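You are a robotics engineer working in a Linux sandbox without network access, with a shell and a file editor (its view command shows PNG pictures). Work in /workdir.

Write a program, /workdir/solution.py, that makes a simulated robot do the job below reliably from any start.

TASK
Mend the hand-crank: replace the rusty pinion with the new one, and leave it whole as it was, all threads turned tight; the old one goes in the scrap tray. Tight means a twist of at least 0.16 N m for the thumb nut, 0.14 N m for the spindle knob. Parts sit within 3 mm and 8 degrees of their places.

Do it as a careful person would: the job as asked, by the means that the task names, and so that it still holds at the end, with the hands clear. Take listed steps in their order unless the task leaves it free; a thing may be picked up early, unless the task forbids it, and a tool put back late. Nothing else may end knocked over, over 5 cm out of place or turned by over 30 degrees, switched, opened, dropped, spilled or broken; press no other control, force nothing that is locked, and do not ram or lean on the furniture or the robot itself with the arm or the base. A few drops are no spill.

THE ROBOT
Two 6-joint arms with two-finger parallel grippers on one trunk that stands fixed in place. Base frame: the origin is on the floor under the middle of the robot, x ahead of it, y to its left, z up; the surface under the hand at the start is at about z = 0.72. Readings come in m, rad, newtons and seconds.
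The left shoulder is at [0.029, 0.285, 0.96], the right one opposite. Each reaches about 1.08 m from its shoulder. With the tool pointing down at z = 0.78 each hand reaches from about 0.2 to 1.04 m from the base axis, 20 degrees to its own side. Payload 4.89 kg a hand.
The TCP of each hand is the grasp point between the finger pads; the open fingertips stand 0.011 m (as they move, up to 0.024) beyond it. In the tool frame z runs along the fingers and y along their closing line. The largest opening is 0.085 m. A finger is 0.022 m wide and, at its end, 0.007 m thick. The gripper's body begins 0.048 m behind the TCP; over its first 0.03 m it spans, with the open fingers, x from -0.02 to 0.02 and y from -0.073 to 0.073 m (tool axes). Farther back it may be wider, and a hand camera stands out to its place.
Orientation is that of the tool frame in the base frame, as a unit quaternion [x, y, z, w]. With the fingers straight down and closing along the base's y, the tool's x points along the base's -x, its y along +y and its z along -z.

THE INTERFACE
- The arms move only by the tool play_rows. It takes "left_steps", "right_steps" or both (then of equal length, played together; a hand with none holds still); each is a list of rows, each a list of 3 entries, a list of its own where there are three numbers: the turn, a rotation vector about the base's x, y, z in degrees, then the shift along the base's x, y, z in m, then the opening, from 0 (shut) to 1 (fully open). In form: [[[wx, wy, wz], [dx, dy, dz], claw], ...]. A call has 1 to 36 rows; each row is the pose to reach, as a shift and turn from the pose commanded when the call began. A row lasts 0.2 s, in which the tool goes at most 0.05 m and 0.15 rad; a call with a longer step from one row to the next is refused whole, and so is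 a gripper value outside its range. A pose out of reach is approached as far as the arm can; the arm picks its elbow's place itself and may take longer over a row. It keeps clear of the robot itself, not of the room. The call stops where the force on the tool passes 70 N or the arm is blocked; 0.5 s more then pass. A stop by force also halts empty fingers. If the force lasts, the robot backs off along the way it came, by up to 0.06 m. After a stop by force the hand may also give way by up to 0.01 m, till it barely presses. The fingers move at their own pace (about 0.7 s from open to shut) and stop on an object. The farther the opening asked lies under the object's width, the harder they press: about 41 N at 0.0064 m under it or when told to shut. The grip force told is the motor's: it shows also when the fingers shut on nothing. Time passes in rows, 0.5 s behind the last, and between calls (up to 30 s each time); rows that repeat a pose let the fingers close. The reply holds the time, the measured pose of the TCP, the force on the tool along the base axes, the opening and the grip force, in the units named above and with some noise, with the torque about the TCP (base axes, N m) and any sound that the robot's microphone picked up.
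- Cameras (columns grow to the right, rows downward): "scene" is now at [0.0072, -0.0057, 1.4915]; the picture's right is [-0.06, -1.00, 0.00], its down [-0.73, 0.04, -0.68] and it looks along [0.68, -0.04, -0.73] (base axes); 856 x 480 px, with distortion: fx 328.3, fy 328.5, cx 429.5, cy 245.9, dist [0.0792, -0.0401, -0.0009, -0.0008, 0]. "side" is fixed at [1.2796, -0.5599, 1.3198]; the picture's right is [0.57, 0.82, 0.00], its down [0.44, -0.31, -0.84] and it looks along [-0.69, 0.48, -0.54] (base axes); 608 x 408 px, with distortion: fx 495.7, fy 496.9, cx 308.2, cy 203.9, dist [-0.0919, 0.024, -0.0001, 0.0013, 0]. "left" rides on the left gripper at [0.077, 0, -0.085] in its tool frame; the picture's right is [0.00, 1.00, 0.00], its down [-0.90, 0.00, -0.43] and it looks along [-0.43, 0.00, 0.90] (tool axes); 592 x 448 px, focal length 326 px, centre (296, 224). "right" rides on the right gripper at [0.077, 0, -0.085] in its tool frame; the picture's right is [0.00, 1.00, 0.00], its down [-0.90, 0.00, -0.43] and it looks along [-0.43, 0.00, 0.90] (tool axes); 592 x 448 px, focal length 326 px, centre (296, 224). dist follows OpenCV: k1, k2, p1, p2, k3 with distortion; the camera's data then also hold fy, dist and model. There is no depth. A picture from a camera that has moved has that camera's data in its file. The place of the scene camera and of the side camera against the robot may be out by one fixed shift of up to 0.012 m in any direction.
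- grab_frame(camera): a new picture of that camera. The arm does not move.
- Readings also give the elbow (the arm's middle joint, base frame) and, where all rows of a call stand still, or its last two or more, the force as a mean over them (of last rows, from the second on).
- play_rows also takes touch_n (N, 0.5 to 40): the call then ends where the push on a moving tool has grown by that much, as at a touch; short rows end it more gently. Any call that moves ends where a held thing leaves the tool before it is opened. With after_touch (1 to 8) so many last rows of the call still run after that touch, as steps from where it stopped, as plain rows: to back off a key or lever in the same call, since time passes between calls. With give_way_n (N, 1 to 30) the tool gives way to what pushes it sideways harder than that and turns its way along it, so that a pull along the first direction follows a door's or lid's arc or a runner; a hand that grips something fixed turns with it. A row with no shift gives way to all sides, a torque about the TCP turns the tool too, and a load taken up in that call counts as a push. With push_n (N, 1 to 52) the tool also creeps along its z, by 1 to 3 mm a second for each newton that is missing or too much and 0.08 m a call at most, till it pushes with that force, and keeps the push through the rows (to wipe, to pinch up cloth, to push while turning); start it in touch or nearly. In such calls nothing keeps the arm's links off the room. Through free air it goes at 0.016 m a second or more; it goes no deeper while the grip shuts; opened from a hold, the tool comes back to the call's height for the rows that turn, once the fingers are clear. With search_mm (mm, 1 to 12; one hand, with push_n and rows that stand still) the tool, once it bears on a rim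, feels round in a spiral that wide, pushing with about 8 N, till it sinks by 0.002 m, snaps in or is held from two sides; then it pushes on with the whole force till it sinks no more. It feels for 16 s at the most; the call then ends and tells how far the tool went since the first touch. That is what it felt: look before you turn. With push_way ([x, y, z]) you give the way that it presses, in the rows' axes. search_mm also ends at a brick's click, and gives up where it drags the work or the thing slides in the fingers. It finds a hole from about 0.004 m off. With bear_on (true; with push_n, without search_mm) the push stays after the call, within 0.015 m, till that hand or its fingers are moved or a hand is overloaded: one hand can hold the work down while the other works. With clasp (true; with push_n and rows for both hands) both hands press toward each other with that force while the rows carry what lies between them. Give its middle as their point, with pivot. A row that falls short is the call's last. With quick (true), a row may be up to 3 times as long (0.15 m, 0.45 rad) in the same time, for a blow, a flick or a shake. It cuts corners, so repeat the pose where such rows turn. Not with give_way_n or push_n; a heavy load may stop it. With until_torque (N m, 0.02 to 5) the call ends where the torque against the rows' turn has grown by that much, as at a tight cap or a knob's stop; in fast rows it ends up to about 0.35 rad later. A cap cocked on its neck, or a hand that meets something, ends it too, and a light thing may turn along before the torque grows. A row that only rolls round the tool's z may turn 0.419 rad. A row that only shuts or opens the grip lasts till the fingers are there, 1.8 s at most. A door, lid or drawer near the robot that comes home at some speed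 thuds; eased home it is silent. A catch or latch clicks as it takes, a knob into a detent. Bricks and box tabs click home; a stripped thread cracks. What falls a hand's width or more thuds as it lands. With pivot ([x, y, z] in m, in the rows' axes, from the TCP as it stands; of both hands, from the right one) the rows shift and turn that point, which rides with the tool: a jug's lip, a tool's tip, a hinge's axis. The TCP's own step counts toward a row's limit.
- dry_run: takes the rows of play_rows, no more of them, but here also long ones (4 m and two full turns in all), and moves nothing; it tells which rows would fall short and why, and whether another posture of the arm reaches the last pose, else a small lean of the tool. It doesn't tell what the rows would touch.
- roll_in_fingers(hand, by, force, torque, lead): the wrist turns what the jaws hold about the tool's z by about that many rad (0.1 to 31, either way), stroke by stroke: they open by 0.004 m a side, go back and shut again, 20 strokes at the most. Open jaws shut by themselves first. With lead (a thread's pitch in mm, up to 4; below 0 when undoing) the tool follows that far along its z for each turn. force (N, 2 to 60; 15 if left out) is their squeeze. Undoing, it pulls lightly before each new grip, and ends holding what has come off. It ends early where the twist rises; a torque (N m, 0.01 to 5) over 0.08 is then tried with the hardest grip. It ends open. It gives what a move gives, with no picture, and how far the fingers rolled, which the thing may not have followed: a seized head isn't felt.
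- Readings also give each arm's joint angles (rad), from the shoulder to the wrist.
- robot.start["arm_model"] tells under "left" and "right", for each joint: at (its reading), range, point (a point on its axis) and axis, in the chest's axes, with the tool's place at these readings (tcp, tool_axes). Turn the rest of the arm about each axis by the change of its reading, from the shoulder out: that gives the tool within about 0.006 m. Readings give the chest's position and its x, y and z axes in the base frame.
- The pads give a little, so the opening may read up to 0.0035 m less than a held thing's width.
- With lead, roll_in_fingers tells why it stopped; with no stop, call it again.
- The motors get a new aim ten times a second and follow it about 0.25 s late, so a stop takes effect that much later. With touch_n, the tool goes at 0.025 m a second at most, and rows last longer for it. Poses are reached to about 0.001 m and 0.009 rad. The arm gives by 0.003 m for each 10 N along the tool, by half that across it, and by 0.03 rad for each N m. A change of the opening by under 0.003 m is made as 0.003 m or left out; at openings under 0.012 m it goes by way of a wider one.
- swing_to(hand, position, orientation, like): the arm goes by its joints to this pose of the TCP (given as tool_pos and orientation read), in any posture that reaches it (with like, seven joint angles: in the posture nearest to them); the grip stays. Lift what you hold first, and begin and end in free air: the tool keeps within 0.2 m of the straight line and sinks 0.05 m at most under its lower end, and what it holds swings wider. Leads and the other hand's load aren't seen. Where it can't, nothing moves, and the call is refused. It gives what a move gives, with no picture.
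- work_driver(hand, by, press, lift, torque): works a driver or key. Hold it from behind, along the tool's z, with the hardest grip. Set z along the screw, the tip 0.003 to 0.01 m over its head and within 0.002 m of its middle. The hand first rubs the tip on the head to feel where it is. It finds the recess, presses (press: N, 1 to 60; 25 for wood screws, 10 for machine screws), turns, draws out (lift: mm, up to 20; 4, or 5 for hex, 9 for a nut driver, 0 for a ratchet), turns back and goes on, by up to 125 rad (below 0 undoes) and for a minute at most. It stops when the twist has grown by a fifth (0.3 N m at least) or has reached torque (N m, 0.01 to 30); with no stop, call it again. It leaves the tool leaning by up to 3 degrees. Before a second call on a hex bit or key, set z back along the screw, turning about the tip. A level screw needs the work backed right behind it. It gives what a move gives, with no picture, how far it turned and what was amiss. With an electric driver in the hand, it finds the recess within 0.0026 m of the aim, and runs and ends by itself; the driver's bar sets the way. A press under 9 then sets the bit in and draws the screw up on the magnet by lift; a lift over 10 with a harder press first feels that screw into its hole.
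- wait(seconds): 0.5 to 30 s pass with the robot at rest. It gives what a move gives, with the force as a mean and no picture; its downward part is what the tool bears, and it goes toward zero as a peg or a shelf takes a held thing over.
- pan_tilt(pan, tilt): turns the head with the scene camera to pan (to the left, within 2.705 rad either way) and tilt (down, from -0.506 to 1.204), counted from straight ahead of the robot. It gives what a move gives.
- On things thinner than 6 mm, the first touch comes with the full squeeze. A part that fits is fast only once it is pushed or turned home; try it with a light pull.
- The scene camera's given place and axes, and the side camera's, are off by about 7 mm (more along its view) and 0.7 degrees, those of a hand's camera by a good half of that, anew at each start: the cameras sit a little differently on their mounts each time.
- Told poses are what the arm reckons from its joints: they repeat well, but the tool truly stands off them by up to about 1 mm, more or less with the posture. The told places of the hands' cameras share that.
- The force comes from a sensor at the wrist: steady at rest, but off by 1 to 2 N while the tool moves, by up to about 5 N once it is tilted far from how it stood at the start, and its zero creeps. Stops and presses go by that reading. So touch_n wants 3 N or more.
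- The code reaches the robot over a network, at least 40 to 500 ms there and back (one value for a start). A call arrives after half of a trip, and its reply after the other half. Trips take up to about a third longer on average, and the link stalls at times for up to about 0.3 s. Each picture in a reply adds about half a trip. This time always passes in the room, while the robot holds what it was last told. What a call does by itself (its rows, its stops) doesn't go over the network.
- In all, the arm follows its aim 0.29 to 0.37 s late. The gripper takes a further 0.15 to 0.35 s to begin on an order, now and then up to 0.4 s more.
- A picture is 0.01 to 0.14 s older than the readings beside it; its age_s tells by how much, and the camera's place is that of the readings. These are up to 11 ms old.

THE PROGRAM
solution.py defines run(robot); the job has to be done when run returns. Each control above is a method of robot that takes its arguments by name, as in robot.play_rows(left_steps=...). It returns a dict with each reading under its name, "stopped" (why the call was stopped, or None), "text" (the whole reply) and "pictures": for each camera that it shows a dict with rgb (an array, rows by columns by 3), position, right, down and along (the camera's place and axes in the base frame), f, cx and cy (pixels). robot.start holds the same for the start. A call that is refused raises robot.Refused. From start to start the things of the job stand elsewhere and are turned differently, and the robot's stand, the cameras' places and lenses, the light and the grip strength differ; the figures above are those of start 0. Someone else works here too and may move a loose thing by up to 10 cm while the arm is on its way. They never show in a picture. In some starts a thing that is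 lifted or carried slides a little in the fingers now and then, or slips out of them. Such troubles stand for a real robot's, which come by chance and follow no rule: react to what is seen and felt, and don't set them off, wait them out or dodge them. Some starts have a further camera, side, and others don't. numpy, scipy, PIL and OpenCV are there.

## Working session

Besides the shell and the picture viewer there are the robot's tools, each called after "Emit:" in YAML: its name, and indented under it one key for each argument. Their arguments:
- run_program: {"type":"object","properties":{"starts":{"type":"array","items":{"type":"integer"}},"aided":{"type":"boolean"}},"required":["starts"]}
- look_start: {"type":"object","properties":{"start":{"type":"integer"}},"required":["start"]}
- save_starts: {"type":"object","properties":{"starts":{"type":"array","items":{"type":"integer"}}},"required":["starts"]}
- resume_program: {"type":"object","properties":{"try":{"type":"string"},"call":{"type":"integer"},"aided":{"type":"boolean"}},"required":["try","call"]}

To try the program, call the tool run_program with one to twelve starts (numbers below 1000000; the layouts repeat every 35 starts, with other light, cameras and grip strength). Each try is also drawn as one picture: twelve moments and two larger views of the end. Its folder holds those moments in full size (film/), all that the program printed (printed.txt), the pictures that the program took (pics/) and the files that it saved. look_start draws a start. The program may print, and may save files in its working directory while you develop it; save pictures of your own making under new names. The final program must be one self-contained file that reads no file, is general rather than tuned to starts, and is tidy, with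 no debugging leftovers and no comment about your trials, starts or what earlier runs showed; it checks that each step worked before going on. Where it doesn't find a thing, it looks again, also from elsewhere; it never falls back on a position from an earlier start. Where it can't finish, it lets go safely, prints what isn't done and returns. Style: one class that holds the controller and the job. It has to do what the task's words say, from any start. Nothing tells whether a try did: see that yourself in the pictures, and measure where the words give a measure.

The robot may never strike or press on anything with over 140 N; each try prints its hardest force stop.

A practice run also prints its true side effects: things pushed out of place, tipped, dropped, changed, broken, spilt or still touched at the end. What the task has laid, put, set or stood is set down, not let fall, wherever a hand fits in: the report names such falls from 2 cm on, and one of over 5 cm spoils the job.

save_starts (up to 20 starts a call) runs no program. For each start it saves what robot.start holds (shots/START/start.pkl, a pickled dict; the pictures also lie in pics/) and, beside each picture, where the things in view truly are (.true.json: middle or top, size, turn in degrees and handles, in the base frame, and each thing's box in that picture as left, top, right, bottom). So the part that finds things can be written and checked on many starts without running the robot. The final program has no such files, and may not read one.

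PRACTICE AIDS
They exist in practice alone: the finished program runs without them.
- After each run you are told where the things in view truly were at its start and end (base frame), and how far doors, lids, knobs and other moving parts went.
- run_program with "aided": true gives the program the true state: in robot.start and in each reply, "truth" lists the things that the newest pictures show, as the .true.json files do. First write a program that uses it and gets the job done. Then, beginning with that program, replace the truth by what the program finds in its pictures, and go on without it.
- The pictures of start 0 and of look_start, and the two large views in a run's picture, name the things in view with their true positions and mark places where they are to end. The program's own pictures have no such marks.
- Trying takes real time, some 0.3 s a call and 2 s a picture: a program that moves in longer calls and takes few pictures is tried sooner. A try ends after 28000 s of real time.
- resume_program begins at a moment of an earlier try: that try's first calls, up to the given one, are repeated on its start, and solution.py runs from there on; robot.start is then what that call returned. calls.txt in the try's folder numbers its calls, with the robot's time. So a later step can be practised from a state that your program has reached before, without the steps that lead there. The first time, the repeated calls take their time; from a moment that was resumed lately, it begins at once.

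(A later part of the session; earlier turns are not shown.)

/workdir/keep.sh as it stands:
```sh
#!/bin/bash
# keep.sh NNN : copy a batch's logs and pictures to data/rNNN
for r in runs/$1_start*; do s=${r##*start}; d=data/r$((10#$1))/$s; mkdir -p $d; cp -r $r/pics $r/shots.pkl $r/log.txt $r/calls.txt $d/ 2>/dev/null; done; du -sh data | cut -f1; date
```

```bash
cd /workdir && ./keep.sh 026; ls data/r26; wc -l src/*.py
```

```text
4.5G
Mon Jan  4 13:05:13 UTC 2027
35
36
38
39
42
48
50
52
54
57
63
68
  180 src/a_geom.py
  208 src/a_see.py
   75 src/b_parts.py
   64 src/b_shapes.py
  245 src/c_move.py
  286 src/d_look.py
  510 src/e_job.py
 1568 total
```

```bash
cd /workdir && cat src/a_geom.py src/b_shapes.py src/b_parts.py
```

```text
"""Mend the hand-crank: take it apart, swap the rusty pinion for the new one, build it up again."""
from functools import lru_cache
from itertools import product
from types import SimpleNamespace

import cv2
import numpy as np
from numpy.linalg import inv, norm
from scipy import ndimage
from scipy.optimize import least_squares
from scipy.spatial import ConvexHull, KDTree
from scipy.spatial.transform import Rotation

MM = 0.001
UP = np.array([0.0, 0.0, 1.0])


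# ---- Poses: 4 x 4 matrices, lengths in metres, angles in degrees ----

def shift(x=0.0, y=0.0, z=0.0):
    pose = np.eye(4)
    pose[:3, 3] = x, y, z
    return pose


def turn(x=0.0, y=0.0, z=0.0):
    pose = np.eye(4)
    pose[:3, :3] = cv2.Rodrigues(np.radians([x, y, z]))[0]
    return pose


def apply(pose, points):
    return np.asarray(points) @ pose[:3, :3].T + pose[:3, 3]


def turn_of(pose):
    return Rotation.from_matrix(pose[:3, :3]).as_rotvec(degrees=True)


def yaw_of(pose):
    return np.degrees(np.arctan2(pose[1, 0] - pose[0, 1], pose[0, 0] + pose[1, 1]))


def tilt_of(pose):
    return np.degrees(np.arccos(np.clip(pose[2, 2], -1, 1)))


def wrap(angle, period=360):
    return (angle + period / 2) % period - period / 2


def lean(towards, angle):
    """The turn that tips the vertical by angle towards a heading."""
    return turn(z=towards) @ turn(y=angle) @ turn(z=-towards)


def level_frame(way):
    """The turn whose y axis points a given way and whose z axis is as nearly up as it can be."""
    return turn(z=np.degrees(np.arctan2(-way[0], way[1]))) @ turn(x=np.degrees(np.arctan2(way[2], norm(way[:2]))))


def cheapest(options, surcharge):
    """Of (cost, option) pairs, the option whose cost and surcharge add up to the least."""
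    least, best = np.inf, None
    for cost, option in sorted(options, key=lambda pair: pair[0]):
        if cost >= least:
            break
        total = cost + surcharge(option)
        if total < least:
            least, best = total, option
    if best is None:
        raise RuntimeError(CRAMPED)
    return best


def lattice(reach, step, heights=(0.0,)):
    """Offsets that fill a disc, at each of the heights."""
    line = np.arange(-round(reach / step), round(reach / step) + 1) * step
    points = np.stack(np.meshgrid(line, line, heights), -1).reshape(-1, 3)
    return points[norm(points[:, :2], axis=1) <= reach + step / 2]


# ---- Shapes: the edges a camera can see and the convex solids that hide them ----
# Outlines run anticlockwise and are given in mm. Each edge sample holds its place, its
# direction, the normal of its face and, on a curved wall, the normal of the next face.

def circle(radius, x=0.0, y=0.0, corners=32):
    angles = np.arange(corners) * 2 * np.pi / corners
    return np.c_[np.cos(angles), np.sin(angles)] * radius + (x, y)


def box(x0, x1, y0, y1):
    return np.array([(x0, y0), (x1, y0), (x1, y1), (x0, y1)], float)


def hull(*outlines):
    points = np.vstack(outlines)
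    return points[ConvexHull(points).vertices]


def around(outline, count):
    return [outline @ turn(z=360 * i / count)[:2, :2].T for i in range(count)]


def tooth(*profile):
    """A gear tooth along x from its (radius, half width) pairs."""
    flank = np.array(profile, float)
    return np.vstack([flank * (1, -1), flank[::-1]])


def rim(outline, z, facing=1, step=1.5):
    """The border of a flat face."""
    sides = np.roll(outline, -1, 0) - outline
    lengths = norm(sides, axis=1)
    ends = np.cumsum(lengths)
    count = round(ends[-1] / step)
    way = (np.arange(count) + 0.5) * ends[-1] / count
    side = np.searchsorted(ends, way)
    edges = np.zeros((count, 4, 3))
    edges[:, 1, :2] = sides[side] / lengths[side, None]
    edges[:, 0, :2] = (outline[side] + edges[:, 1, :2] * (way - ends[side] + lengths[side])[:, None]) * MM
    edges[:, 0, 2], edges[:, 2, 2] = z * MM, facing
    return edges, []


def wall_normals(outline):
    sides = np.roll(outline, -1, 0) - outline
    return np.c_[sides[:, 1], -sides[:, 0], np.zeros(len(sides))] / norm(sides, axis=1)[:, None]


def solid(outline, low, high):
    """A convex prism that only hides what lies behind it, as planes with the inside below zero."""
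    normals = wall_normals(outline)
    walls = np.c_[normals, -np.sum(normals[:, :2] * outline, 1) * MM]
    return np.zeros((0, 4, 3)), [np.vstack([walls, (0, 0, 1, -high * MM), (0, 0, -1, low * MM)])]


def wall(outline, low, high, step=1.5):
    """A convex prism of which only the contour of its wall shows."""
    normals = wall_normals(outline)
    edges = [[(*corner * MM, z * MM), UP, normals[i], normals[i - 1]]
             for i, corner in enumerate(outline) for z in np.arange(low + step, high - step / 2, step)]
    return np.reshape(edges, (-1, 4, 3)), solid(outline, low, high)[1]


def ribs(outline, low, high):
    """Upright edges at the corners of an outline, which show from every side."""
    return wall(outline, low, high)[0] * np.array([1, 1, 0, 0])[:, None], []


def prism(outline, low, high, step=1.5):
    return join(wall(outline, low, high, step), rim(outline, high, 1, step), rim(outline, low, -1, step))


def join(*shapes):
    return np.concatenate([edges for edges, _ in shapes]), [planes for _, solids in shapes for planes in solids]


def moved(pose, shape):
    edges = shape[0] @ pose[:3, :3].T
    edges[:, 0] += pose[:3, 3]
    return edges, [planes @ inv(pose) for planes in shape[1]]


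def clearance(points, solids):
    """About how near the nearest of the points comes to any of the solids; below zero inside one."""
    return min((points @ planes[:, :3].T + planes[:, 3]).max(1).min() for planes in solids)


def hidden(points, eye, solids, margin):
    """Which points have one of the solids, grown by the margin, between them and the eye."""
    covered = np.zeros(len(points), bool)
    for planes in solids:
        outside = points @ planes[:, :3].T + planes[:, 3] - margin
        rate = (eye - points) @ planes[:, :3].T + 1e-12
        crossing = -outside / rate
        enters = np.where(rate < 0, crossing, 0).max(1, initial=0)
        covered |= enters < np.where(rate > 0, crossing, 1).min(1, initial=1)
    return covered


@lru_cache
def fingers(gap):
    """The two fingers in the hand's frame: origin at the TCP, z up the tool, closing along y."""
    inner, tip = gap / 2 / MM, -tip_length(gap) / MM
    finger = join(solid(box(-11, 11, inner, inner + 8), tip, tip + 38),
                  solid(box(-10, 10, inner, inner + 15), tip + 6, tip + 45),
                  solid(box(-19, 19, inner * 0.8, inner + 45), tip + 38, 70))
    return join(finger, moved(turn(z=180), finger))


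def tip_length(gap):
    """How far the fingertips stand beyond the TCP."""
    return np.interp(gap, [0.028, 0.042, 0.060, 0.078, 0.085], [0.0240, 0.0222, 0.0189, 0.0136, 0.0108])


def fingertips(gap):
    return np.array([(x, y * (gap / 2 + 0.008), -tip_length(gap)) for x in (-0.011, 0.011) for y in (-1, 1)])


def open_round(width):
    """The opening with which the fingers go round a part."""
    return min(width + 0.012, WIDE_OPEN)


def peg(radius, x, low, high):
    return join(solid(circle(radius, x), low, high), rim(circle(radius, x), high))


# ---- The things of the job: each frame lies in the thing's underside, on its bore if it has one ----

SPINDLE, PIN, STUD, PETALS = -13, 35, 71, 14
BOARD_SIZE = np.array([0.350, 0.145])
BOARD = join(rim(box(-350, 350, -145, 145), 0, step=10), rim(box(-342, 342, -137, 137), 0, step=10))
LEAFLET_SHEET = shift(z=-0.007) @ turn(x=60)
LEAFLET = moved(LEAFLET_SHEET, rim(box(-210, 210, 0, 306), 0, step=10))
TRAY_ROOM = np.array([0.046, 0.034, 0.022])
TRAY = join(rim(box(-55, 55, -42.5, 42.5), 22, step=3), rim(box(-52, 52, -39.5, 39.5), 22, step=6),
            rim(box(-55, 55, -42.5, 42.5), 0, step=3), solid(box(-55, 55, -42.5, 42.5), 0, 4),
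            *[solid(wall, 0, 22) for wall in around(box(52, 55, -42.5, 42.5), 2) + around(box(-55, 55, 39.5, 42.5), 2)])
BASE = prism(box(-92.7, 92.7, -59.7, 59.7), 0, 10, 2)
PLATE = join(BASE, rim(hull(circle(46, SPINDLE), circle(20, 36)), 15.2, step=3),
             peg(2.9, SPINDLE, 10, 84), peg(2.8, PIN, 10, 38.4),
             *[join(solid(circle(6, x), 10, 42), peg(2.1, x, 42, 55)) for x in (-STUD, STUD)])
GEAR = join(rim(np.vstack(around(tooth((33, 1.9), (35.7, 1.6), (37.8, 0.8)), 36)), 10),
            solid(circle(35), 0, 10), peg(10, 0, 10, 41.5), peg(6.9, 0, 41.5, 58))
PINION_TEETH = around(tooth((8.4, 1.45), (11.6, 1.45), (13.8, 0.65)), 12)
PINION = join(prism(circle(8.2), 9, 23, 1), solid(circle(8.4), 0, 10), rim(circle(4.3), 22.7, step=1), rim(circle(4.3), 0, -1, 1),
              rim(np.vstack(PINION_TEETH), 10, step=1), rim(np.vstack(PINION_TEETH), 0, -1, 1),
              ribs(circle(13.8, corners=12), 0, 10), *[solid(outline, 0, 10) for outline in PINION_TEETH])
COVER = join(prism(hull(circle(43.5), circle(19, PIN - SPINDLE)), 0, 28.8, 3),
             *[rim(petal, 29, step=2) for petal in around(circle(np.array([5.5, 2.65]), 26.5), PETALS)],
             *[rim(circle(radius), 29, step=4) for radius in (10.5, 14.6, 16.3, 36.6, 38.4)],
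             *[peg(9.5, x - SPINDLE, 25, 28) for x in (-STUD, STUD)],
             solid(box(-STUD - SPINDLE, STUD - SPINDLE, -7.5, 7.5), 25, 28.5))
ARM = join(prism(circle(15.1), 0, 7.6), prism(circle(13.1), 7, 16.2), rim(circle(7.7), 16.2), rim(circle(7.7), 0, -1),
           prism(hull(circle(8.8), circle(6.8, 0, 67)), 0.3, 6.9),
           wall(circle(6.5, 0, 66), 7, 20), wall(circle(8.5, 0, 66), 24, 42), rim(circle(8.5, 0, 66), 42, step=3))
KNOB = join(prism(circle(13.3), 0, 9.8, 3), rim(circle(13.3), 0, -1, 0.7), rim(circle(4), 0, -1, 1),
            solid(circle(10.8), 9.8, 14.7), rim(circle(10.8), 14.7, step=1))
COLLAR = join(solid(circle(6.5), 0, 3), rim(circle(6.5), 0, -1, 1))
NUT = join(prism(circle(11.15), 3, 11.9, 1), rim(circle(3.6), 11.9, step=1), COLLAR, rim(circle(3.6), 0, -1, 1))
NUT_OVER = shift(z=0.0149) @ turn(y=180)   # the turn that changes nothing of a nut but its collar


def part(shape, seat, entry, grip, width, sides, **special):
    """What there is to know of a part.

    seat: its pose on the plate; entry, snug, guided: how far over the seat it meets its pin, the fit gets close,
    and it finds its own way; slack: by how much to turn it when it does not go in; grip: the hand's pose on it;
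    aside: where the fingers come down before they slide round it; width: between the fingers; sides: the ways
    round to hold it; pinches: middle, width (mm) and axis of the places to take it by when it has fallen, without
    an axis where it is round;
    pitch: of its thread (mm); hue: its colour's angles in the Lab plane; contrast: how well its edges show."""
    points = shape[0][:, 0]
    plain = dict(snug=entry, guided=0.002, slack=0, aside=np.zeros(3), pinches=(), pitch=0, hue=None, contrast=1.2)
    return SimpleNamespace(shape=shape, seat=seat, entry=entry, grip=grip, width=width, sides=sides, points=points,
                           middle=(points.min(0) + points.max(0)) / 2, keyed='slack' in special, **{**plain, **special})


def pinion(hue, contrast):
    return part(PINION, shift(PIN * MM, 0, 0.016) @ turn(z=15), 0.023, shift(z=0.037) @ turn(z=22.5), 0.0165, 8,
                guided=0.0075, slack=9, pinches=(((0, 0, 5), 27, None), ((0, 0, 18), 16.5, None), ((0, 0, 11.5), 23, 2)),
                hue=hue, contrast=contrast)


def nut(x):
    return part(NUT, shift(x * MM, 0, 0.0448), 0.009, shift(z=0.026), 0.023, 8,
                pinches=(((0, 0, 7.5), 23, None), ((0, 0, 6), 12, 2)), pitch=1.0, hue=BRASS)


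def ways_to_lie(piece):
    """The turns a part can come to rest in: upright, upside down, on its side, and leaning on something."""
    yaws = range(0, 360, 12)
    spins = yaws if piece.sides == 1 else (0, 10, 20) if piece.keyed else (0,)
    return ([turn(z=spin) for spin in spins],
            [turn(z=spin) @ turn(x=tip) for spin in spins for tip in (180, 160)],
            [turn(z=yaw) @ turn(y=tip) @ turn(z=spin) for yaw in yaws for tip in (90, 110)
             for spin in ((-7, 187) if piece.sides == 1 else spins)],
            [lean(towards, tip) @ turn(z=spin) for tip, apart in ((15, 60), (30, 30), (45, 20))
             for towards in range(0, 360, apart) for spin in spins])


BRASS, RUST = (62, 115), (20, 62)
PARTS = {
    'knob': part(KNOB, shift(SPINDLE * MM, 0, 0.0745), 0.0075, shift(z=0.026), 0.0285, 8,
                 pinches=(((0, 0, 5), 28, None), ((0, 0, 7.4), 15, 2)), pitch=1.25, contrast=0.85),
    'crank arm': part(ARM, shift(SPINDLE * MM, 0, 0.058), 0.026, shift(0, 0.033, 0.025) @ turn(z=90), 0.017, 1,
                      snug=0.017, slack=4.5,
                      pinches=(((0, 66, 34), 18, None), ((0, 0, 8), 30, None), ((0, 33, 4), 17, 0), ((0, 43, 4), 16, 0))),
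    'rear nut': nut(-STUD),
    'front nut': nut(STUD),
    'cover': part(COVER, shift(SPINDLE * MM, 0, 0.016), 0.042, shift(0.0245, 0, 0.023), 0.082, 1,
                  snug=0.018, guided=0.011, slack=1, aside=np.array([0.006, 0, 0])),
    'rusty pinion': pinion(RUST, 0.65),
    'new pinion': pinion(BRASS, 1.0),
}
SHAPES = {'plate': PLATE, 'gear': GEAR, 'tray': TRAY, **{name: PARTS[name].shape for name in PARTS}}
OVER_THE_PINION = ('knob', 'crank arm', 'rear nut', 'front nut', 'cover')
ARM_SAG = turn(x=-6)            # how the crank arm hangs on its hub while the knob is off
TIGHT, BREAK_LOOSE = 0.3, 0.5   # N m
SURE, CERTAIN = 0.38, 0.55      # matches that count as seen, and that end a search

# ---- The robot ----

OUTWARD = {'left': 1, 'right': -1}
ARM_LENGTH, WRIST, WRIST_BACK, WRIST_ASIDE = 0.817, 0.242, 0.100, 0.134
LINK_RADIUS, LINK_MARGIN = 0.055, 0.028
CAMERA = np.array([-0.077, 0.0, 0.085])
WIDE_OPEN = 0.085
PARK = np.array([0.45, 0.48, 1.12])
TABLE_HEIGHT, BOARD_HEIGHT = 0.72, 0.007
HOVER, RAKE = 0.045, 0.02
TURN_STEP = 0.5
FEELING_ROUND = ((0, 0, 0), (0, 0, 0), (1, 0, 0), (0, 1, 0), (-1, 0, 0), (0, -1, 0), (0, 0, 1), (0, 0, -1),
                 (1, 1, 0), (-1, 1, 0), (-1, -1, 0), (1, -1, 0), (0, 0, 2), (0, 0, -2), (0, 0, 0))
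TRIES = 15
CRAMPED = 'the hand has no room or reach there'
```

```bash
cd /workdir && cat src/a_see.py src/c_move.py
```

```text
# ---- Matching shapes to pictures ----
# A play says how far a fit may move a pose along and about each of its own axes (mm, degrees).

FLAT = (5, 5, 0, 0, 0, 5)
FREE = (5, 5, 5, 15, 15, 10)


def make_view(shot, mount, screens):
    """A picture made ready for matching; screens are the solids that stand in front of the room."""
    rgb, focal, centre = shot['rgb'], shot['f'], np.array([shot['cx'], shot['cy']])
    if 'dist' in shot:
        lens, ideal = (np.array([[focal, 0, centre[0]], [0, fy, centre[1]], [0, 0, 1]]) for fy in (shot['fy'], focal))
        rgb = cv2.undistort(rgb, lens, np.asarray(shot['dist']), None, ideal)
    camera = shift(*shot['position'])
    camera[:3, :3] = Rotation.from_matrix(np.c_[shot['right'], shot['down'], shot['along']]).as_matrix()
    lab = cv2.GaussianBlur(cv2.cvtColor(rgb.astype(np.float32) / 255, cv2.COLOR_RGB2Lab), (0, 0), 0.6)
    across, down = (cv2.Scharr(lab, -1, *axis) / 32 for axis in ((1, 0), (0, 1)))
    grain = np.dstack([(across ** 2 - down ** 2).sum(2), (2 * across * down).sum(2)])
    grain /= (across ** 2 + down ** 2).sum(2, keepdims=True) + 2
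    return SimpleNamespace(rgb=rgb, lab=lab, grain=grain, focal=focal, centre=centre,
                           camera=camera @ mount, screens=screens)


def behind(view, shape):
    """A view with a shape, given in the base frame, counted among what hides the room."""
    return SimpleNamespace(**{**vars(view), 'screens': view.screens + shape[1]})


def sample(image, pixels):
    pixels = np.atleast_3d(pixels.T).T.astype(np.float32)
    return cv2.remap(image, pixels[..., 0], pixels[..., 1], cv2.INTER_LINEAR)


def project(view, points):
    """Pixels of points in the base frame, and which of them the picture shows."""
    seen = apply(inv(view.camera), points)
    pixels = view.centre + view.focal * seen[:, :2] / np.maximum(seen[:, 2:], MM)
    inside = (pixels > 3).all(1) & (pixels < np.array(view.lab.shape[1::-1]) - 4).all(1)
    return pixels, inside & ~hidden(points, view.camera[:3, 3], view.screens, 1.5 * MM)


def cast(view, pixels, height):
    """Where the rays through pixels meet a level plane."""
    rays = np.c_[(pixels - view.centre) / view.focal, np.ones(len(pixels))] @ view.camera[:3, :3].T
    return view.camera[:3, 3] + rays * (height - view.camera[2, 3]) / np.minimum(rays[:, 2:], -0.01)


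def cast_all(view, height):
    rows, columns = view.lab.shape[:2]
    return cast(view, np.mgrid[:columns, :rows].T.reshape(-1, 2), height).reshape(rows, columns, 3)


def facing_edges(view, shape, pose, most=None):
    """The edges of a shape that it does not hide itself, in the base frame, with their weights.

    Edges seen end on count for less, as do those in the shade of upright walls."""
    edges, solids = shape
    eye = apply(inv(pose), view.camera[:3, 3])
    face, next_face = (np.einsum('ij,ij->i', edges[:, i], eye - edges[:, 0]) for i in (2, 3))
    edges = edges[face * next_face <= 0]
    edges = edges[::len(edges) // most + 1] if most else edges
    edges = edges[~hidden(edges[:, 0], eye, solids, -0.15 * MM)]
    rays = edges[:, 0] - eye
    end_on = np.sum(rays * edges[:, 1], 1) / norm(rays, axis=1)
    shaded = (edges[:, 2] @ pose[2, :3] < -0.7) | (np.abs(edges[:, 1] @ pose[2, :3]) > 0.9)
    return apply(pose, edges[:, 0]), edges[:, 1] @ pose[:3, :3].T, np.where(shaded, 0.3, 1) * np.sqrt(1 - end_on ** 2)


def edge_pixels(view, points, directions):
    """Edge samples as the camera has them: place, pixel and the unit normal in the picture."""
    seen = apply(inv(view.camera), points)
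    directions = directions @ view.camera[:3, :3]
    flat = seen[:, :2] / np.maximum(seen[:, 2:], MM)
    normals = (directions[:, :2] - flat * directions[:, 2:])[:, ::-1] * (-1, 1)
    return seen, view.centre + view.focal * flat, normals / (norm(normals, axis=1, keepdims=True) + 1e-9)


def grain_of(normals):
    """The grain that edges with these normals give a picture: opposite for edges that cross."""
    across, down = normals.T
    return np.c_[across ** 2 - down ** 2, 2 * across * down]


def telling(grain, weights):
    """A shape's weighted grain, less most of what a single straight edge would give too."""
    return weights[:, None] * (grain - 0.8 * weights @ grain / max(weights.sum(), 1))


def match(views, shape, pose, share):
    """How well the views bear out a shape at a pose, of which this share must show: 0 by chance, 1 at best."""
    total = shown = whole = 0
    for view in views:
        points, directions, weights = facing_edges(view, shape, pose)
        _, pixels, normals = edge_pixels(view, points, directions)
        wanted = telling(grain_of(normals), weights * project(view, points)[1])
        whole += weights.sum()
        shown += np.sum(grain_of(normals) * wanted)
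        total += np.sum(sample(view.grain, pixels)[0] * wanted)
    return total / max(shown, share * whole, 1)


def scan(views, shape, poses, offsets, step):
    """Each pose at its best offset, the likeliest first."""
    middle = offsets.mean(0)
    scores = np.zeros((len(poses), len(offsets)))
    for view in views:
        blur = 0.4 * step * view.focal / norm(poses[0][:3, 3] + middle - view.camera[:3, 3])
        grain = cv2.GaussianBlur(view.grain, (0, 0), blur)
        moves = np.float32((offsets - middle) @ view.camera[:3, :3]).T[:, :, None]
        for pose, score in zip(poses, scores):
            points, directions, weights = facing_edges(view, shape, shift(*middle) @ pose, 200)
            seen, _, normals = edge_pixels(view, points, directions)
            x, y, depth = moves + np.float32(seen).T[:, None]
            scale = float(view.focal) / np.maximum(depth, MM)
            found = cv2.remap(grain, x * scale + float(view.centre[0]), y * scale + float(view.centre[1]),
                              cv2.INTER_LINEAR)
            wanted = telling(grain_of(normals), weights)
            score += found.reshape(len(offsets), -1) @ np.float32(wanted).ravel() / np.sum(grain_of(normals) * wanted)
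    return [shift(*offsets[scores[i].argmax()]) @ poses[i] for i in np.argsort(-scores.max(1))]


def nearest_edges(view, pixels, normals, reach):
    """How far along each normal the picture has its edge (pixels), and how sure that edge is."""
    steps = np.arange(-reach - 1.5, reach + 1.6, 0.5)
    lines = pixels[:, None] + normals[:, None] * steps[:, None]
    aside = normals[:, None, ::-1] * (0.8, -0.8)
    colour = sum(sample(view.lab, lines + k * aside) for k in (-1, 0, 1)) / 3
    change = norm(colour[:, 4:] + colour[:, 3:-1] - colour[:, 1:-3] - colour[:, :-4], axis=2) / 3
    steps, around_peak = steps[3:-3], np.stack([change[:, :-2], change[:, 1:-1], change[:, 2:]])
    before, peak, after = around_peak
    appeal = ((peak >= before) & (peak > after)) * peak / (peak + 6) * np.exp(-(steps / reach) ** 2)
    best = appeal.argmax(1)
    before, peak, after = around_peak[:, np.arange(len(best)), best]
    fine = 0.25 * np.clip((after - before) / (2 * peak - before - after + 1e-6), -1, 1)
    return steps[best] + fine, (appeal.max(1) > 0) * peak ** 2 / (peak ** 2 + 9)


def fit(views, shape, pose, play, reaches=(4, 3, 3, 2, 2), camera_play=(0,) * 6):
    """Draw a shape onto the edges in the views; with camera_play the views' camera is moved too."""
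    scale = np.r_[play, camera_play] * np.tile(np.repeat([MM, np.pi / 180], 3), 2)
    gone = np.zeros(12)
    for reach in reaches:
        stiffness, pull = np.eye(12), -gone
        for view in views:
            points, directions, weights = facing_edges(view, shape, pose)
            seen, pixels, normals = edge_pixels(view, points, directions)
            miss, sure = nearest_edges(view, pixels, normals, reach)
            weights = weights * project(view, points)[1] * sure / (1 + (miss / (0.45 * reach)) ** 2)
            depth = np.maximum(seen[:, 2:], MM)
            slope = view.focal / depth * np.c_[normals, -np.sum(normals * seen[:, :2] / depth, 1)]
            own = slope @ view.camera[:3, :3].T @ pose[:3, :3]
            rows = np.c_[own, np.cross(apply(inv(pose), points), own), -slope, -np.cross(seen, slope)] * scale
            stiffness += rows.T @ (rows * weights[:, None])
            pull = pull + rows.T @ (weights * miss)
        change = np.linalg.solve(stiffness, pull)
        gone += change
        thing, camera = (shift(*part[:3]) @ turn(*np.degrees(part[3:])) for part in np.split(change * scale, 2))
        pose = pose @ thing
        for view in views:
            view.camera = view.camera @ camera
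    return pose


def locate(views, shape, poses, offsets, step, play, share=0.3):
    """The best fit that can be had from any of the poses at any of the offsets, and its match."""
    nudge = np.degrees(step / 2 / norm(shape[0][:, 0, :2], axis=1).max()) * (play[5] > 0)
    found = []
    for pose in scan(views, shape, poses, offsets, step)[:6]:
        near = [pose @ turn(z=angle) for angle in {-nudge, 0, nudge}]
        pose = fit(views, shape, scan(views, shape, near, lattice(step, step / 4), step / 3)[0], play)
        found.append((pose, match(views, shape, pose, share)))
    return max(found, key=lambda entry: entry[1])


def discover(views, shape, middle, turns, places, step, likeness=1):
    """As locate, for a shape that is free every way: with its middle near one of the places, in any of the turns.

    likeness is how often it looks much the same in a full turn about its axis."""
    points = shape[0][:, 0]
    nudges = np.vstack([np.zeros(3), np.eye(3), -np.eye(3)]) * np.degrees(1 / norm(points - middle, axis=1).max())
    found = []
    for pose in scan(views, shape, [lying @ shift(*-middle) for lying in turns], places, step)[:10]:
        for size in step * np.array([1, 0.7, 0.5, 0.35]):
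            near = [pose @ shift(*middle) @ turn(*size * nudge) @ shift(*-middle) for nudge in nudges]
            pose = scan(views, shape, near, lattice(size, size / 2, np.linspace(-size, size, 5)), size)[0]
        spun = [pose @ turn(z=360 * i / likeness) for i in range(likeness)]
        pose = fit(views, shape, scan(views, shape, spun, np.zeros((1, 3)), step / 2)[0], FREE)
        found.append((pose, match(views, shape, pose, 0.3)))
    return max(found, key=lambda entry: entry[1])


def greenness(lab):
    return -lab[..., 1] / (lab[..., 0] + 16)


def blobs(mask):
    """The middles of a mask's patches that are thick enough to be a part and are no strip, the most clear-cut first."""
    mask = cv2.morphologyEx(mask.astype(np.uint8), cv2.MORPH_CLOSE, np.ones((3, 3)))
    depth = cv2.GaussianBlur(cv2.distanceTransform(np.pad(mask[1:-1, 1:-1], 1), cv2.DIST_L2, 5), (0, 0), 1.5)
    peaks = (depth > 3.8) & (depth == ndimage.maximum_filter(depth, 21))
    found = []
    for y, x in np.argwhere(peaks[18:-18, 18:-18]) + 18:
        ring = sample(depth, circle(1.5 * depth[y, x] + 6, x, y))[0] / depth[y, x]
        ridge = np.minimum(ring, np.roll(ring, len(ring) // 2)).max()
        if ridge < 0.65 and all(np.hypot(x - other[1], y - other[2]) > 10 for other in found):
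            found.append((ridge, x, y))
    return np.reshape(sorted(found), (-1, 3))[:, 1:]

class CrankMender:
    """Sees the crank and its parts, moves one arm among them and does the repair.

    A step that goes wrong raises RuntimeError and is begun again from what can then be seen."""

    def __init__(self, robot):
        self.robot = robot
        self.state = robot.start
        self.side = 'right'
        chest = np.array(robot.start['chest position'])
        self.shoulder = {side: chest + robot.start['arm_model'][side]['point'][0] for side in OUTWARD}
        self.opening = {side: WIDE_OPEN for side in OUTWARD}
        self.mount = {}         # how each camera truly sits, against its told place
        self.board = shift(z=TABLE_HEIGHT + BOARD_HEIGHT)
        self.leaflet = (0, BOARD_SIZE[1] + 0.045)
        self.surroundings = np.zeros((0, 3))
        self.lookout = {}       # where the crank and the tray were last seen from
        self.before = None      # the board as it looked before the current step
        self.at = {}            # loose things, in the base frame
        self.mounted = {}       # parts on the crank, in the plate's frame
        self.lost = {}          # parts that have to be found again, and where they last were
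        self.held = None
        self.in_hand = np.eye(4)
        self.held_width = 0.0
        self.refuge = None      # a free spot for the part that the current step handles
        self.failed = []        # hand poses that did not work out
        self.trouble = None     # what went wrong in the current step

    # ---- What is known ----

    def reading(self, name):
        return self.state[f'{self.side}_{name}']

    @property
    def hand(self):
        """The working hand's pose, with z up the tool and the camera on the -x side."""
        pose = shift(*self.reading('tool_pos'))
        pose[:3, :3] = Rotation.from_quat(self.reading('orientation')).as_matrix()
        return pose @ turn(y=180)

    @property
    def other_side(self):
        return 'left' if self.side == 'right' else 'right'

    @property
    def felt(self):
        return self.board[2, 3]

    def pose_of(self, name):
        if name == self.held:
            return self.hand @ self.in_hand
        return self.at['plate'] @ self.mounted[name] if name in self.mounted else self.at[name]

    def forget(self, name):
        for places in (self.at, self.mounted, self.lost):
            places.pop(name, None)
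        self.held = None if self.held == name else self.held

    def note(self, name, pose):
        """Count a part as lying at a pose: on the crank if that is on its pin, else loose."""
        self.forget(name)
        on_plate = inv(self.at['plate']) @ pose
        off = inv(PARTS[name].seat) @ on_plate
        if norm(off[:2, 3]) < 0.004 and off[2, 3] > -0.004 and tilt_of(off) < 25:
            self.mounted[name] = on_plate
        else:
            self.at[name] = pose

    def lose(self, name, why):
        place = apply(self.pose_of(name), PARTS[name].middle)
        self.forget(name)
        self.lost[name] = place
        raise RuntimeError(f'the {name} {why}')

    def things(self, *without):
        """All known things that are not in the hand, as one shape in the base frame."""
        return join(moved(self.board, BOARD), *[moved(self.pose_of(name), SHAPES[name])
                                                for name in (*self.at, *self.mounted) if name not in without])

    def crank(self):
        return join(PLATE, *[moved(seat, SHAPES[name]) for name, seat in self.mounted.items()])

    def on_crank(self, name):
        """The shape of one piece of the crank, with the other pieces in its way."""
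        others = self.things(name, *(set(self.at) - {'plate'}))
        return SHAPES[name][0], SHAPES[name][1] + moved(inv(self.pose_of(name)), others)[1]

    # ---- Choosing poses ----

    def posture(self, hand, side=None):
        """The arm's heading, its wrist's roll, its spare reach and the middles of its outer links."""
        side = side or self.side
        wrist = apply(hand, WRIST * UP)
        way = wrist - self.shoulder[side]
        heading = np.arctan2(way[1], way[0]) + OUTWARD[side] * np.arcsin(WRIST_ASIDE / max(norm(way[:2]), 0.2))
        left = np.array([-np.sin(heading), np.cos(heading), 0])
        link = np.cross(left, hand[:3, 2])
        knuckle = wrist - WRIST_BACK * link / norm(link)
        cuff = knuckle + OUTWARD[side] * WRIST_ASIDE * left
        back = self.shoulder[side] - cuff
        links = [wrist, *np.linspace(knuckle, cuff + OUTWARD[side] * 0.02 * left, 5),
                 cuff + 0.1 * back, cuff + 0.2 * back]
        return SimpleNamespace(heading=np.degrees(heading), spare=ARM_LENGTH - norm(back), links=np.array(links),
                               roll=np.degrees(np.arctan2(-link @ hand[:3, 1], link @ hand[:3, 0])))

    def strain(self, hand, gap, obstacles):
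        """0 for a pose that suits the arm, more as room or reach get short, infinite where they fail."""
        arm = self.posture(hand)
        spare = min(arm.spare, self.posture(shift(z=HOVER) @ hand).spare)
        if spare < 0.006 or abs(arm.roll) > 165:
            return np.inf
        tip = -tip_length(gap)
        finger = np.array([(-0.006, 0.004, 0.005, 0.005), (0.006, 0.004, 0.005, 0.005), (0, 0.006, 0.022, 0.011),
                           (0, 0.012, 0.055, 0.020)]) + (0, gap / 2, tip, 0)
        balls = np.vstack([finger, finger * (1, -1, 1, 1), (0, 0, 0.088, 0.04), (0, 0, 0.16, 0.045), (*CAMERA, 0.03)])
        middles = np.vstack([apply(hand, balls[:, :3]), arm.links])
        radii = np.r_[balls[:, 3], [LINK_RADIUS] * len(arm.links)]
        to_things, to_surroundings = (tree.query(middles)[0] for tree in obstacles)
        to_things = np.minimum(to_things, np.where(radii > 0.015, middles[:, 2] - self.felt, 1))
        room = np.min(np.minimum(to_things - LINK_MARGIN * (radii == LINK_RADIUS), to_surroundings) - radii)
        if room < 0:
            return np.inf
        tried = sum(4 * (other[:3, 1] @ hand[:3, 1]) ** 2 + (other[:3, 2] @ hand[:3, 2] > 0.94)
                    for other in self.failed if norm((hand - other)[:3, 3]) < 0.025)
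        return 0.3 * (arm.roll / 180) ** 2 + max(1 - spare / 0.025, 0) + max(1 - room / 0.012, 0) + tried

    def obstacles(self, *without):
        """The points of the known things, and those of the surroundings, which have a margin of their own."""
        return [KDTree(np.vstack([points, -UP])) for points in (self.things(*without)[0][len(BOARD[0]):, 0], self.surroundings)]

    def choose(self, options, gap, *without):
        """Of (cost, hand pose) options, the pose whose cost and strain add up to the least."""
        obstacles = self.obstacles(*without)
        return cheapest(options, lambda hand: self.strain(hand, gap, obstacles))

    def within_reach(self, hand, spare=0.005):
        """A hand pose drawn towards the shoulder as far as the arm needs."""
        arm = self.posture(hand)
        return shift(*apply(turn(z=arm.heading), (min(arm.spare - spare, 0), 0, 0))) @ hand

    # ---- Moving ----

    def call(self, control, **arguments):
        """Use a control and tell why it stopped, if it did."""
        self.state = getattr(self.robot, control)(**arguments)
        stopped = self.state['stopped'] or ''
        if self.held and ('left the tool' in stopped or self.reading('finger_gap') < 0.006):
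            self.lose(self.held, 'has slipped out of the fingers')
        return stopped

    def play(self, rows, **options):
        claw = min(self.opening[self.side] / WIDE_OPEN, 1)
        steps = [[list(map(float, spin)), list(map(float, way)), float(claw)] for spin, way in rows]
        return self.call('play_rows', **{f'{self.side}_steps': steps}, **options)

    def set_gap(self, gap):
        self.opening[self.side] = gap
        self.play([(np.zeros(3), np.zeros(3))])

    def rows_to(self, goal, step):
        """The straight way to a pose, in whole steps of the arm's, bent where it would lead out of reach.

        The wrist turns the way that stays in its range. Of a long turn only the first part is told."""
        start = self.hand
        first, last = self.posture(start), self.posture(goal)
        swing = (last.heading + wrap(yaw_of(goal) - last.heading)) - (first.heading + wrap(yaw_of(start) - first.heading))
        tip = np.round(turn_of(goal @ turn(z=-swing) @ inv(start)) / TURN_STEP) * TURN_STEP
        swing, way = round(swing / TURN_STEP) * TURN_STEP, np.round((goal - start)[:3, 3] / MM) * MM
        count = int(max(norm(way) / step, (abs(swing) + norm(tip)) / 8)) + 1
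        shares = np.arange(1, count + 1) / count
        rows = []
        for share in shares[shares * abs(swing) < 160][:32]:
            pose = turn(*share * tip) @ start @ turn(z=share * swing)
            pose[:3, 3] = start[:3, 3] + share * way
            if share < 1:
                pose = self.within_reach(pose, min(first.spare, last.spare, 0.012) - 0.002)
            rows.append((turn_of(pose @ inv(start)), (pose - start)[:3, 3]))
        return rows, len(rows) == count

    def glide(self, goal, step=0.04, rest=0, **options):
        """Move straight to a pose; with options that may stop the move, tell whether they did."""
        for _ in range(5):
            rows, whole = self.rows_to(goal, step)
            stopped = self.play(rows + rows[-1:] * rest, **options)
            if stopped and not options:
                raise RuntimeError(f'the arm was stopped: {stopped}')
            if stopped or whole:
                return stopped
        raise RuntimeError('the arm does not get where it is sent')

    def settle(self, goal):
        """Come to rest and take out what error is left."""
        self.call('wait', seconds=0.5)
        self.glide(goal, 0.004, rest=2)

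    def feel(self, goal, step=0.0012, beyond=0.0):
        """Go down to a pose until something is touched; tell how far above the pose that was."""
        short = np.inf
        for force in (4, 6, 7, 8):
            stopped = self.glide(shift(z=-beyond) @ goal, step, touch_n=force)
            before, short = short, self.hand[2, 3] - goal[2, 3]
            if not stopped or 'blocked' in stopped or short < 0.0015 or before - short < MM:
                break
            self.glide(shift(z=0.003) @ self.hand)
        return short

    def droop(self):
        """How much lower than thought the held part may hang, going by how far the fingers have closed since."""
        return np.clip(4 * (self.held_width - self.reading('finger_gap') - MM), 0, 0.06) if self.held else 0.0

    def load(self):
        """The points of the held part and of the fingertips, now and once they have let go, in the hand's frame."""
        gap = self.reading('finger_gap')
        tips = np.vstack([fingertips(gap), fingertips(open_round(gap))])
        return np.vstack([tips, apply(self.in_hand, PARTS[self.held].points)]) if self.held else tips

    def travel(self, goal):
        """Rise clear of what lies on the way, cross over and come down to a pose in free air."""
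        start, load = self.hand, self.load()
        points = self.things()[0][:, 0]
        path = KDTree(np.linspace(start[:2, 3], goal[:2, 3], 40))
        below = points[path.query(points[:, :2])[0] < norm(load[:, :2], axis=1).max() + 0.025, 2]
        lowest = min((load @ pose[2, :3]).min() for pose in (start, goal))
        tip = np.radians(max(tilt_of(start), tilt_of(goal)))
        lowest_link = WRIST * np.cos(tip) - WRIST_BACK * np.sin(tip) - LINK_RADIUS - LINK_MARGIN
        height = max(below.max(initial=self.felt + 0.018) + 0.012 - lowest, points[:, 2].max() - lowest_link)
        above, across = (self.within_reach(shift(z=height - pose[2, 3]) @ pose) if pose[2, 3] < height else pose
                         for pose in (start, goal))
        for stage in (above, above, across, goal):
            stage = shift(z=self.droop()) @ stage
            if not np.allclose(start, stage):
                self.glide(stage, 0.015 if self.held else 0.04)
            if norm((self.hand - stage)[:3, 3]) > 0.01:
                raise RuntimeError('the arm does not get where it is sent')
            start = stage

    def rise(self, height=HOVER):
        self.glide(shift(z=height) @ self.hand, 0.008)

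    def park(self):
        """Take the arm up and out to its own side."""
        self.glide(shift(z=max(PARK[2] - self.hand[2, 3], 0)) @ self.hand)
        self.glide(shift(*PARK * (1, OUTWARD[self.side], 1)))
```

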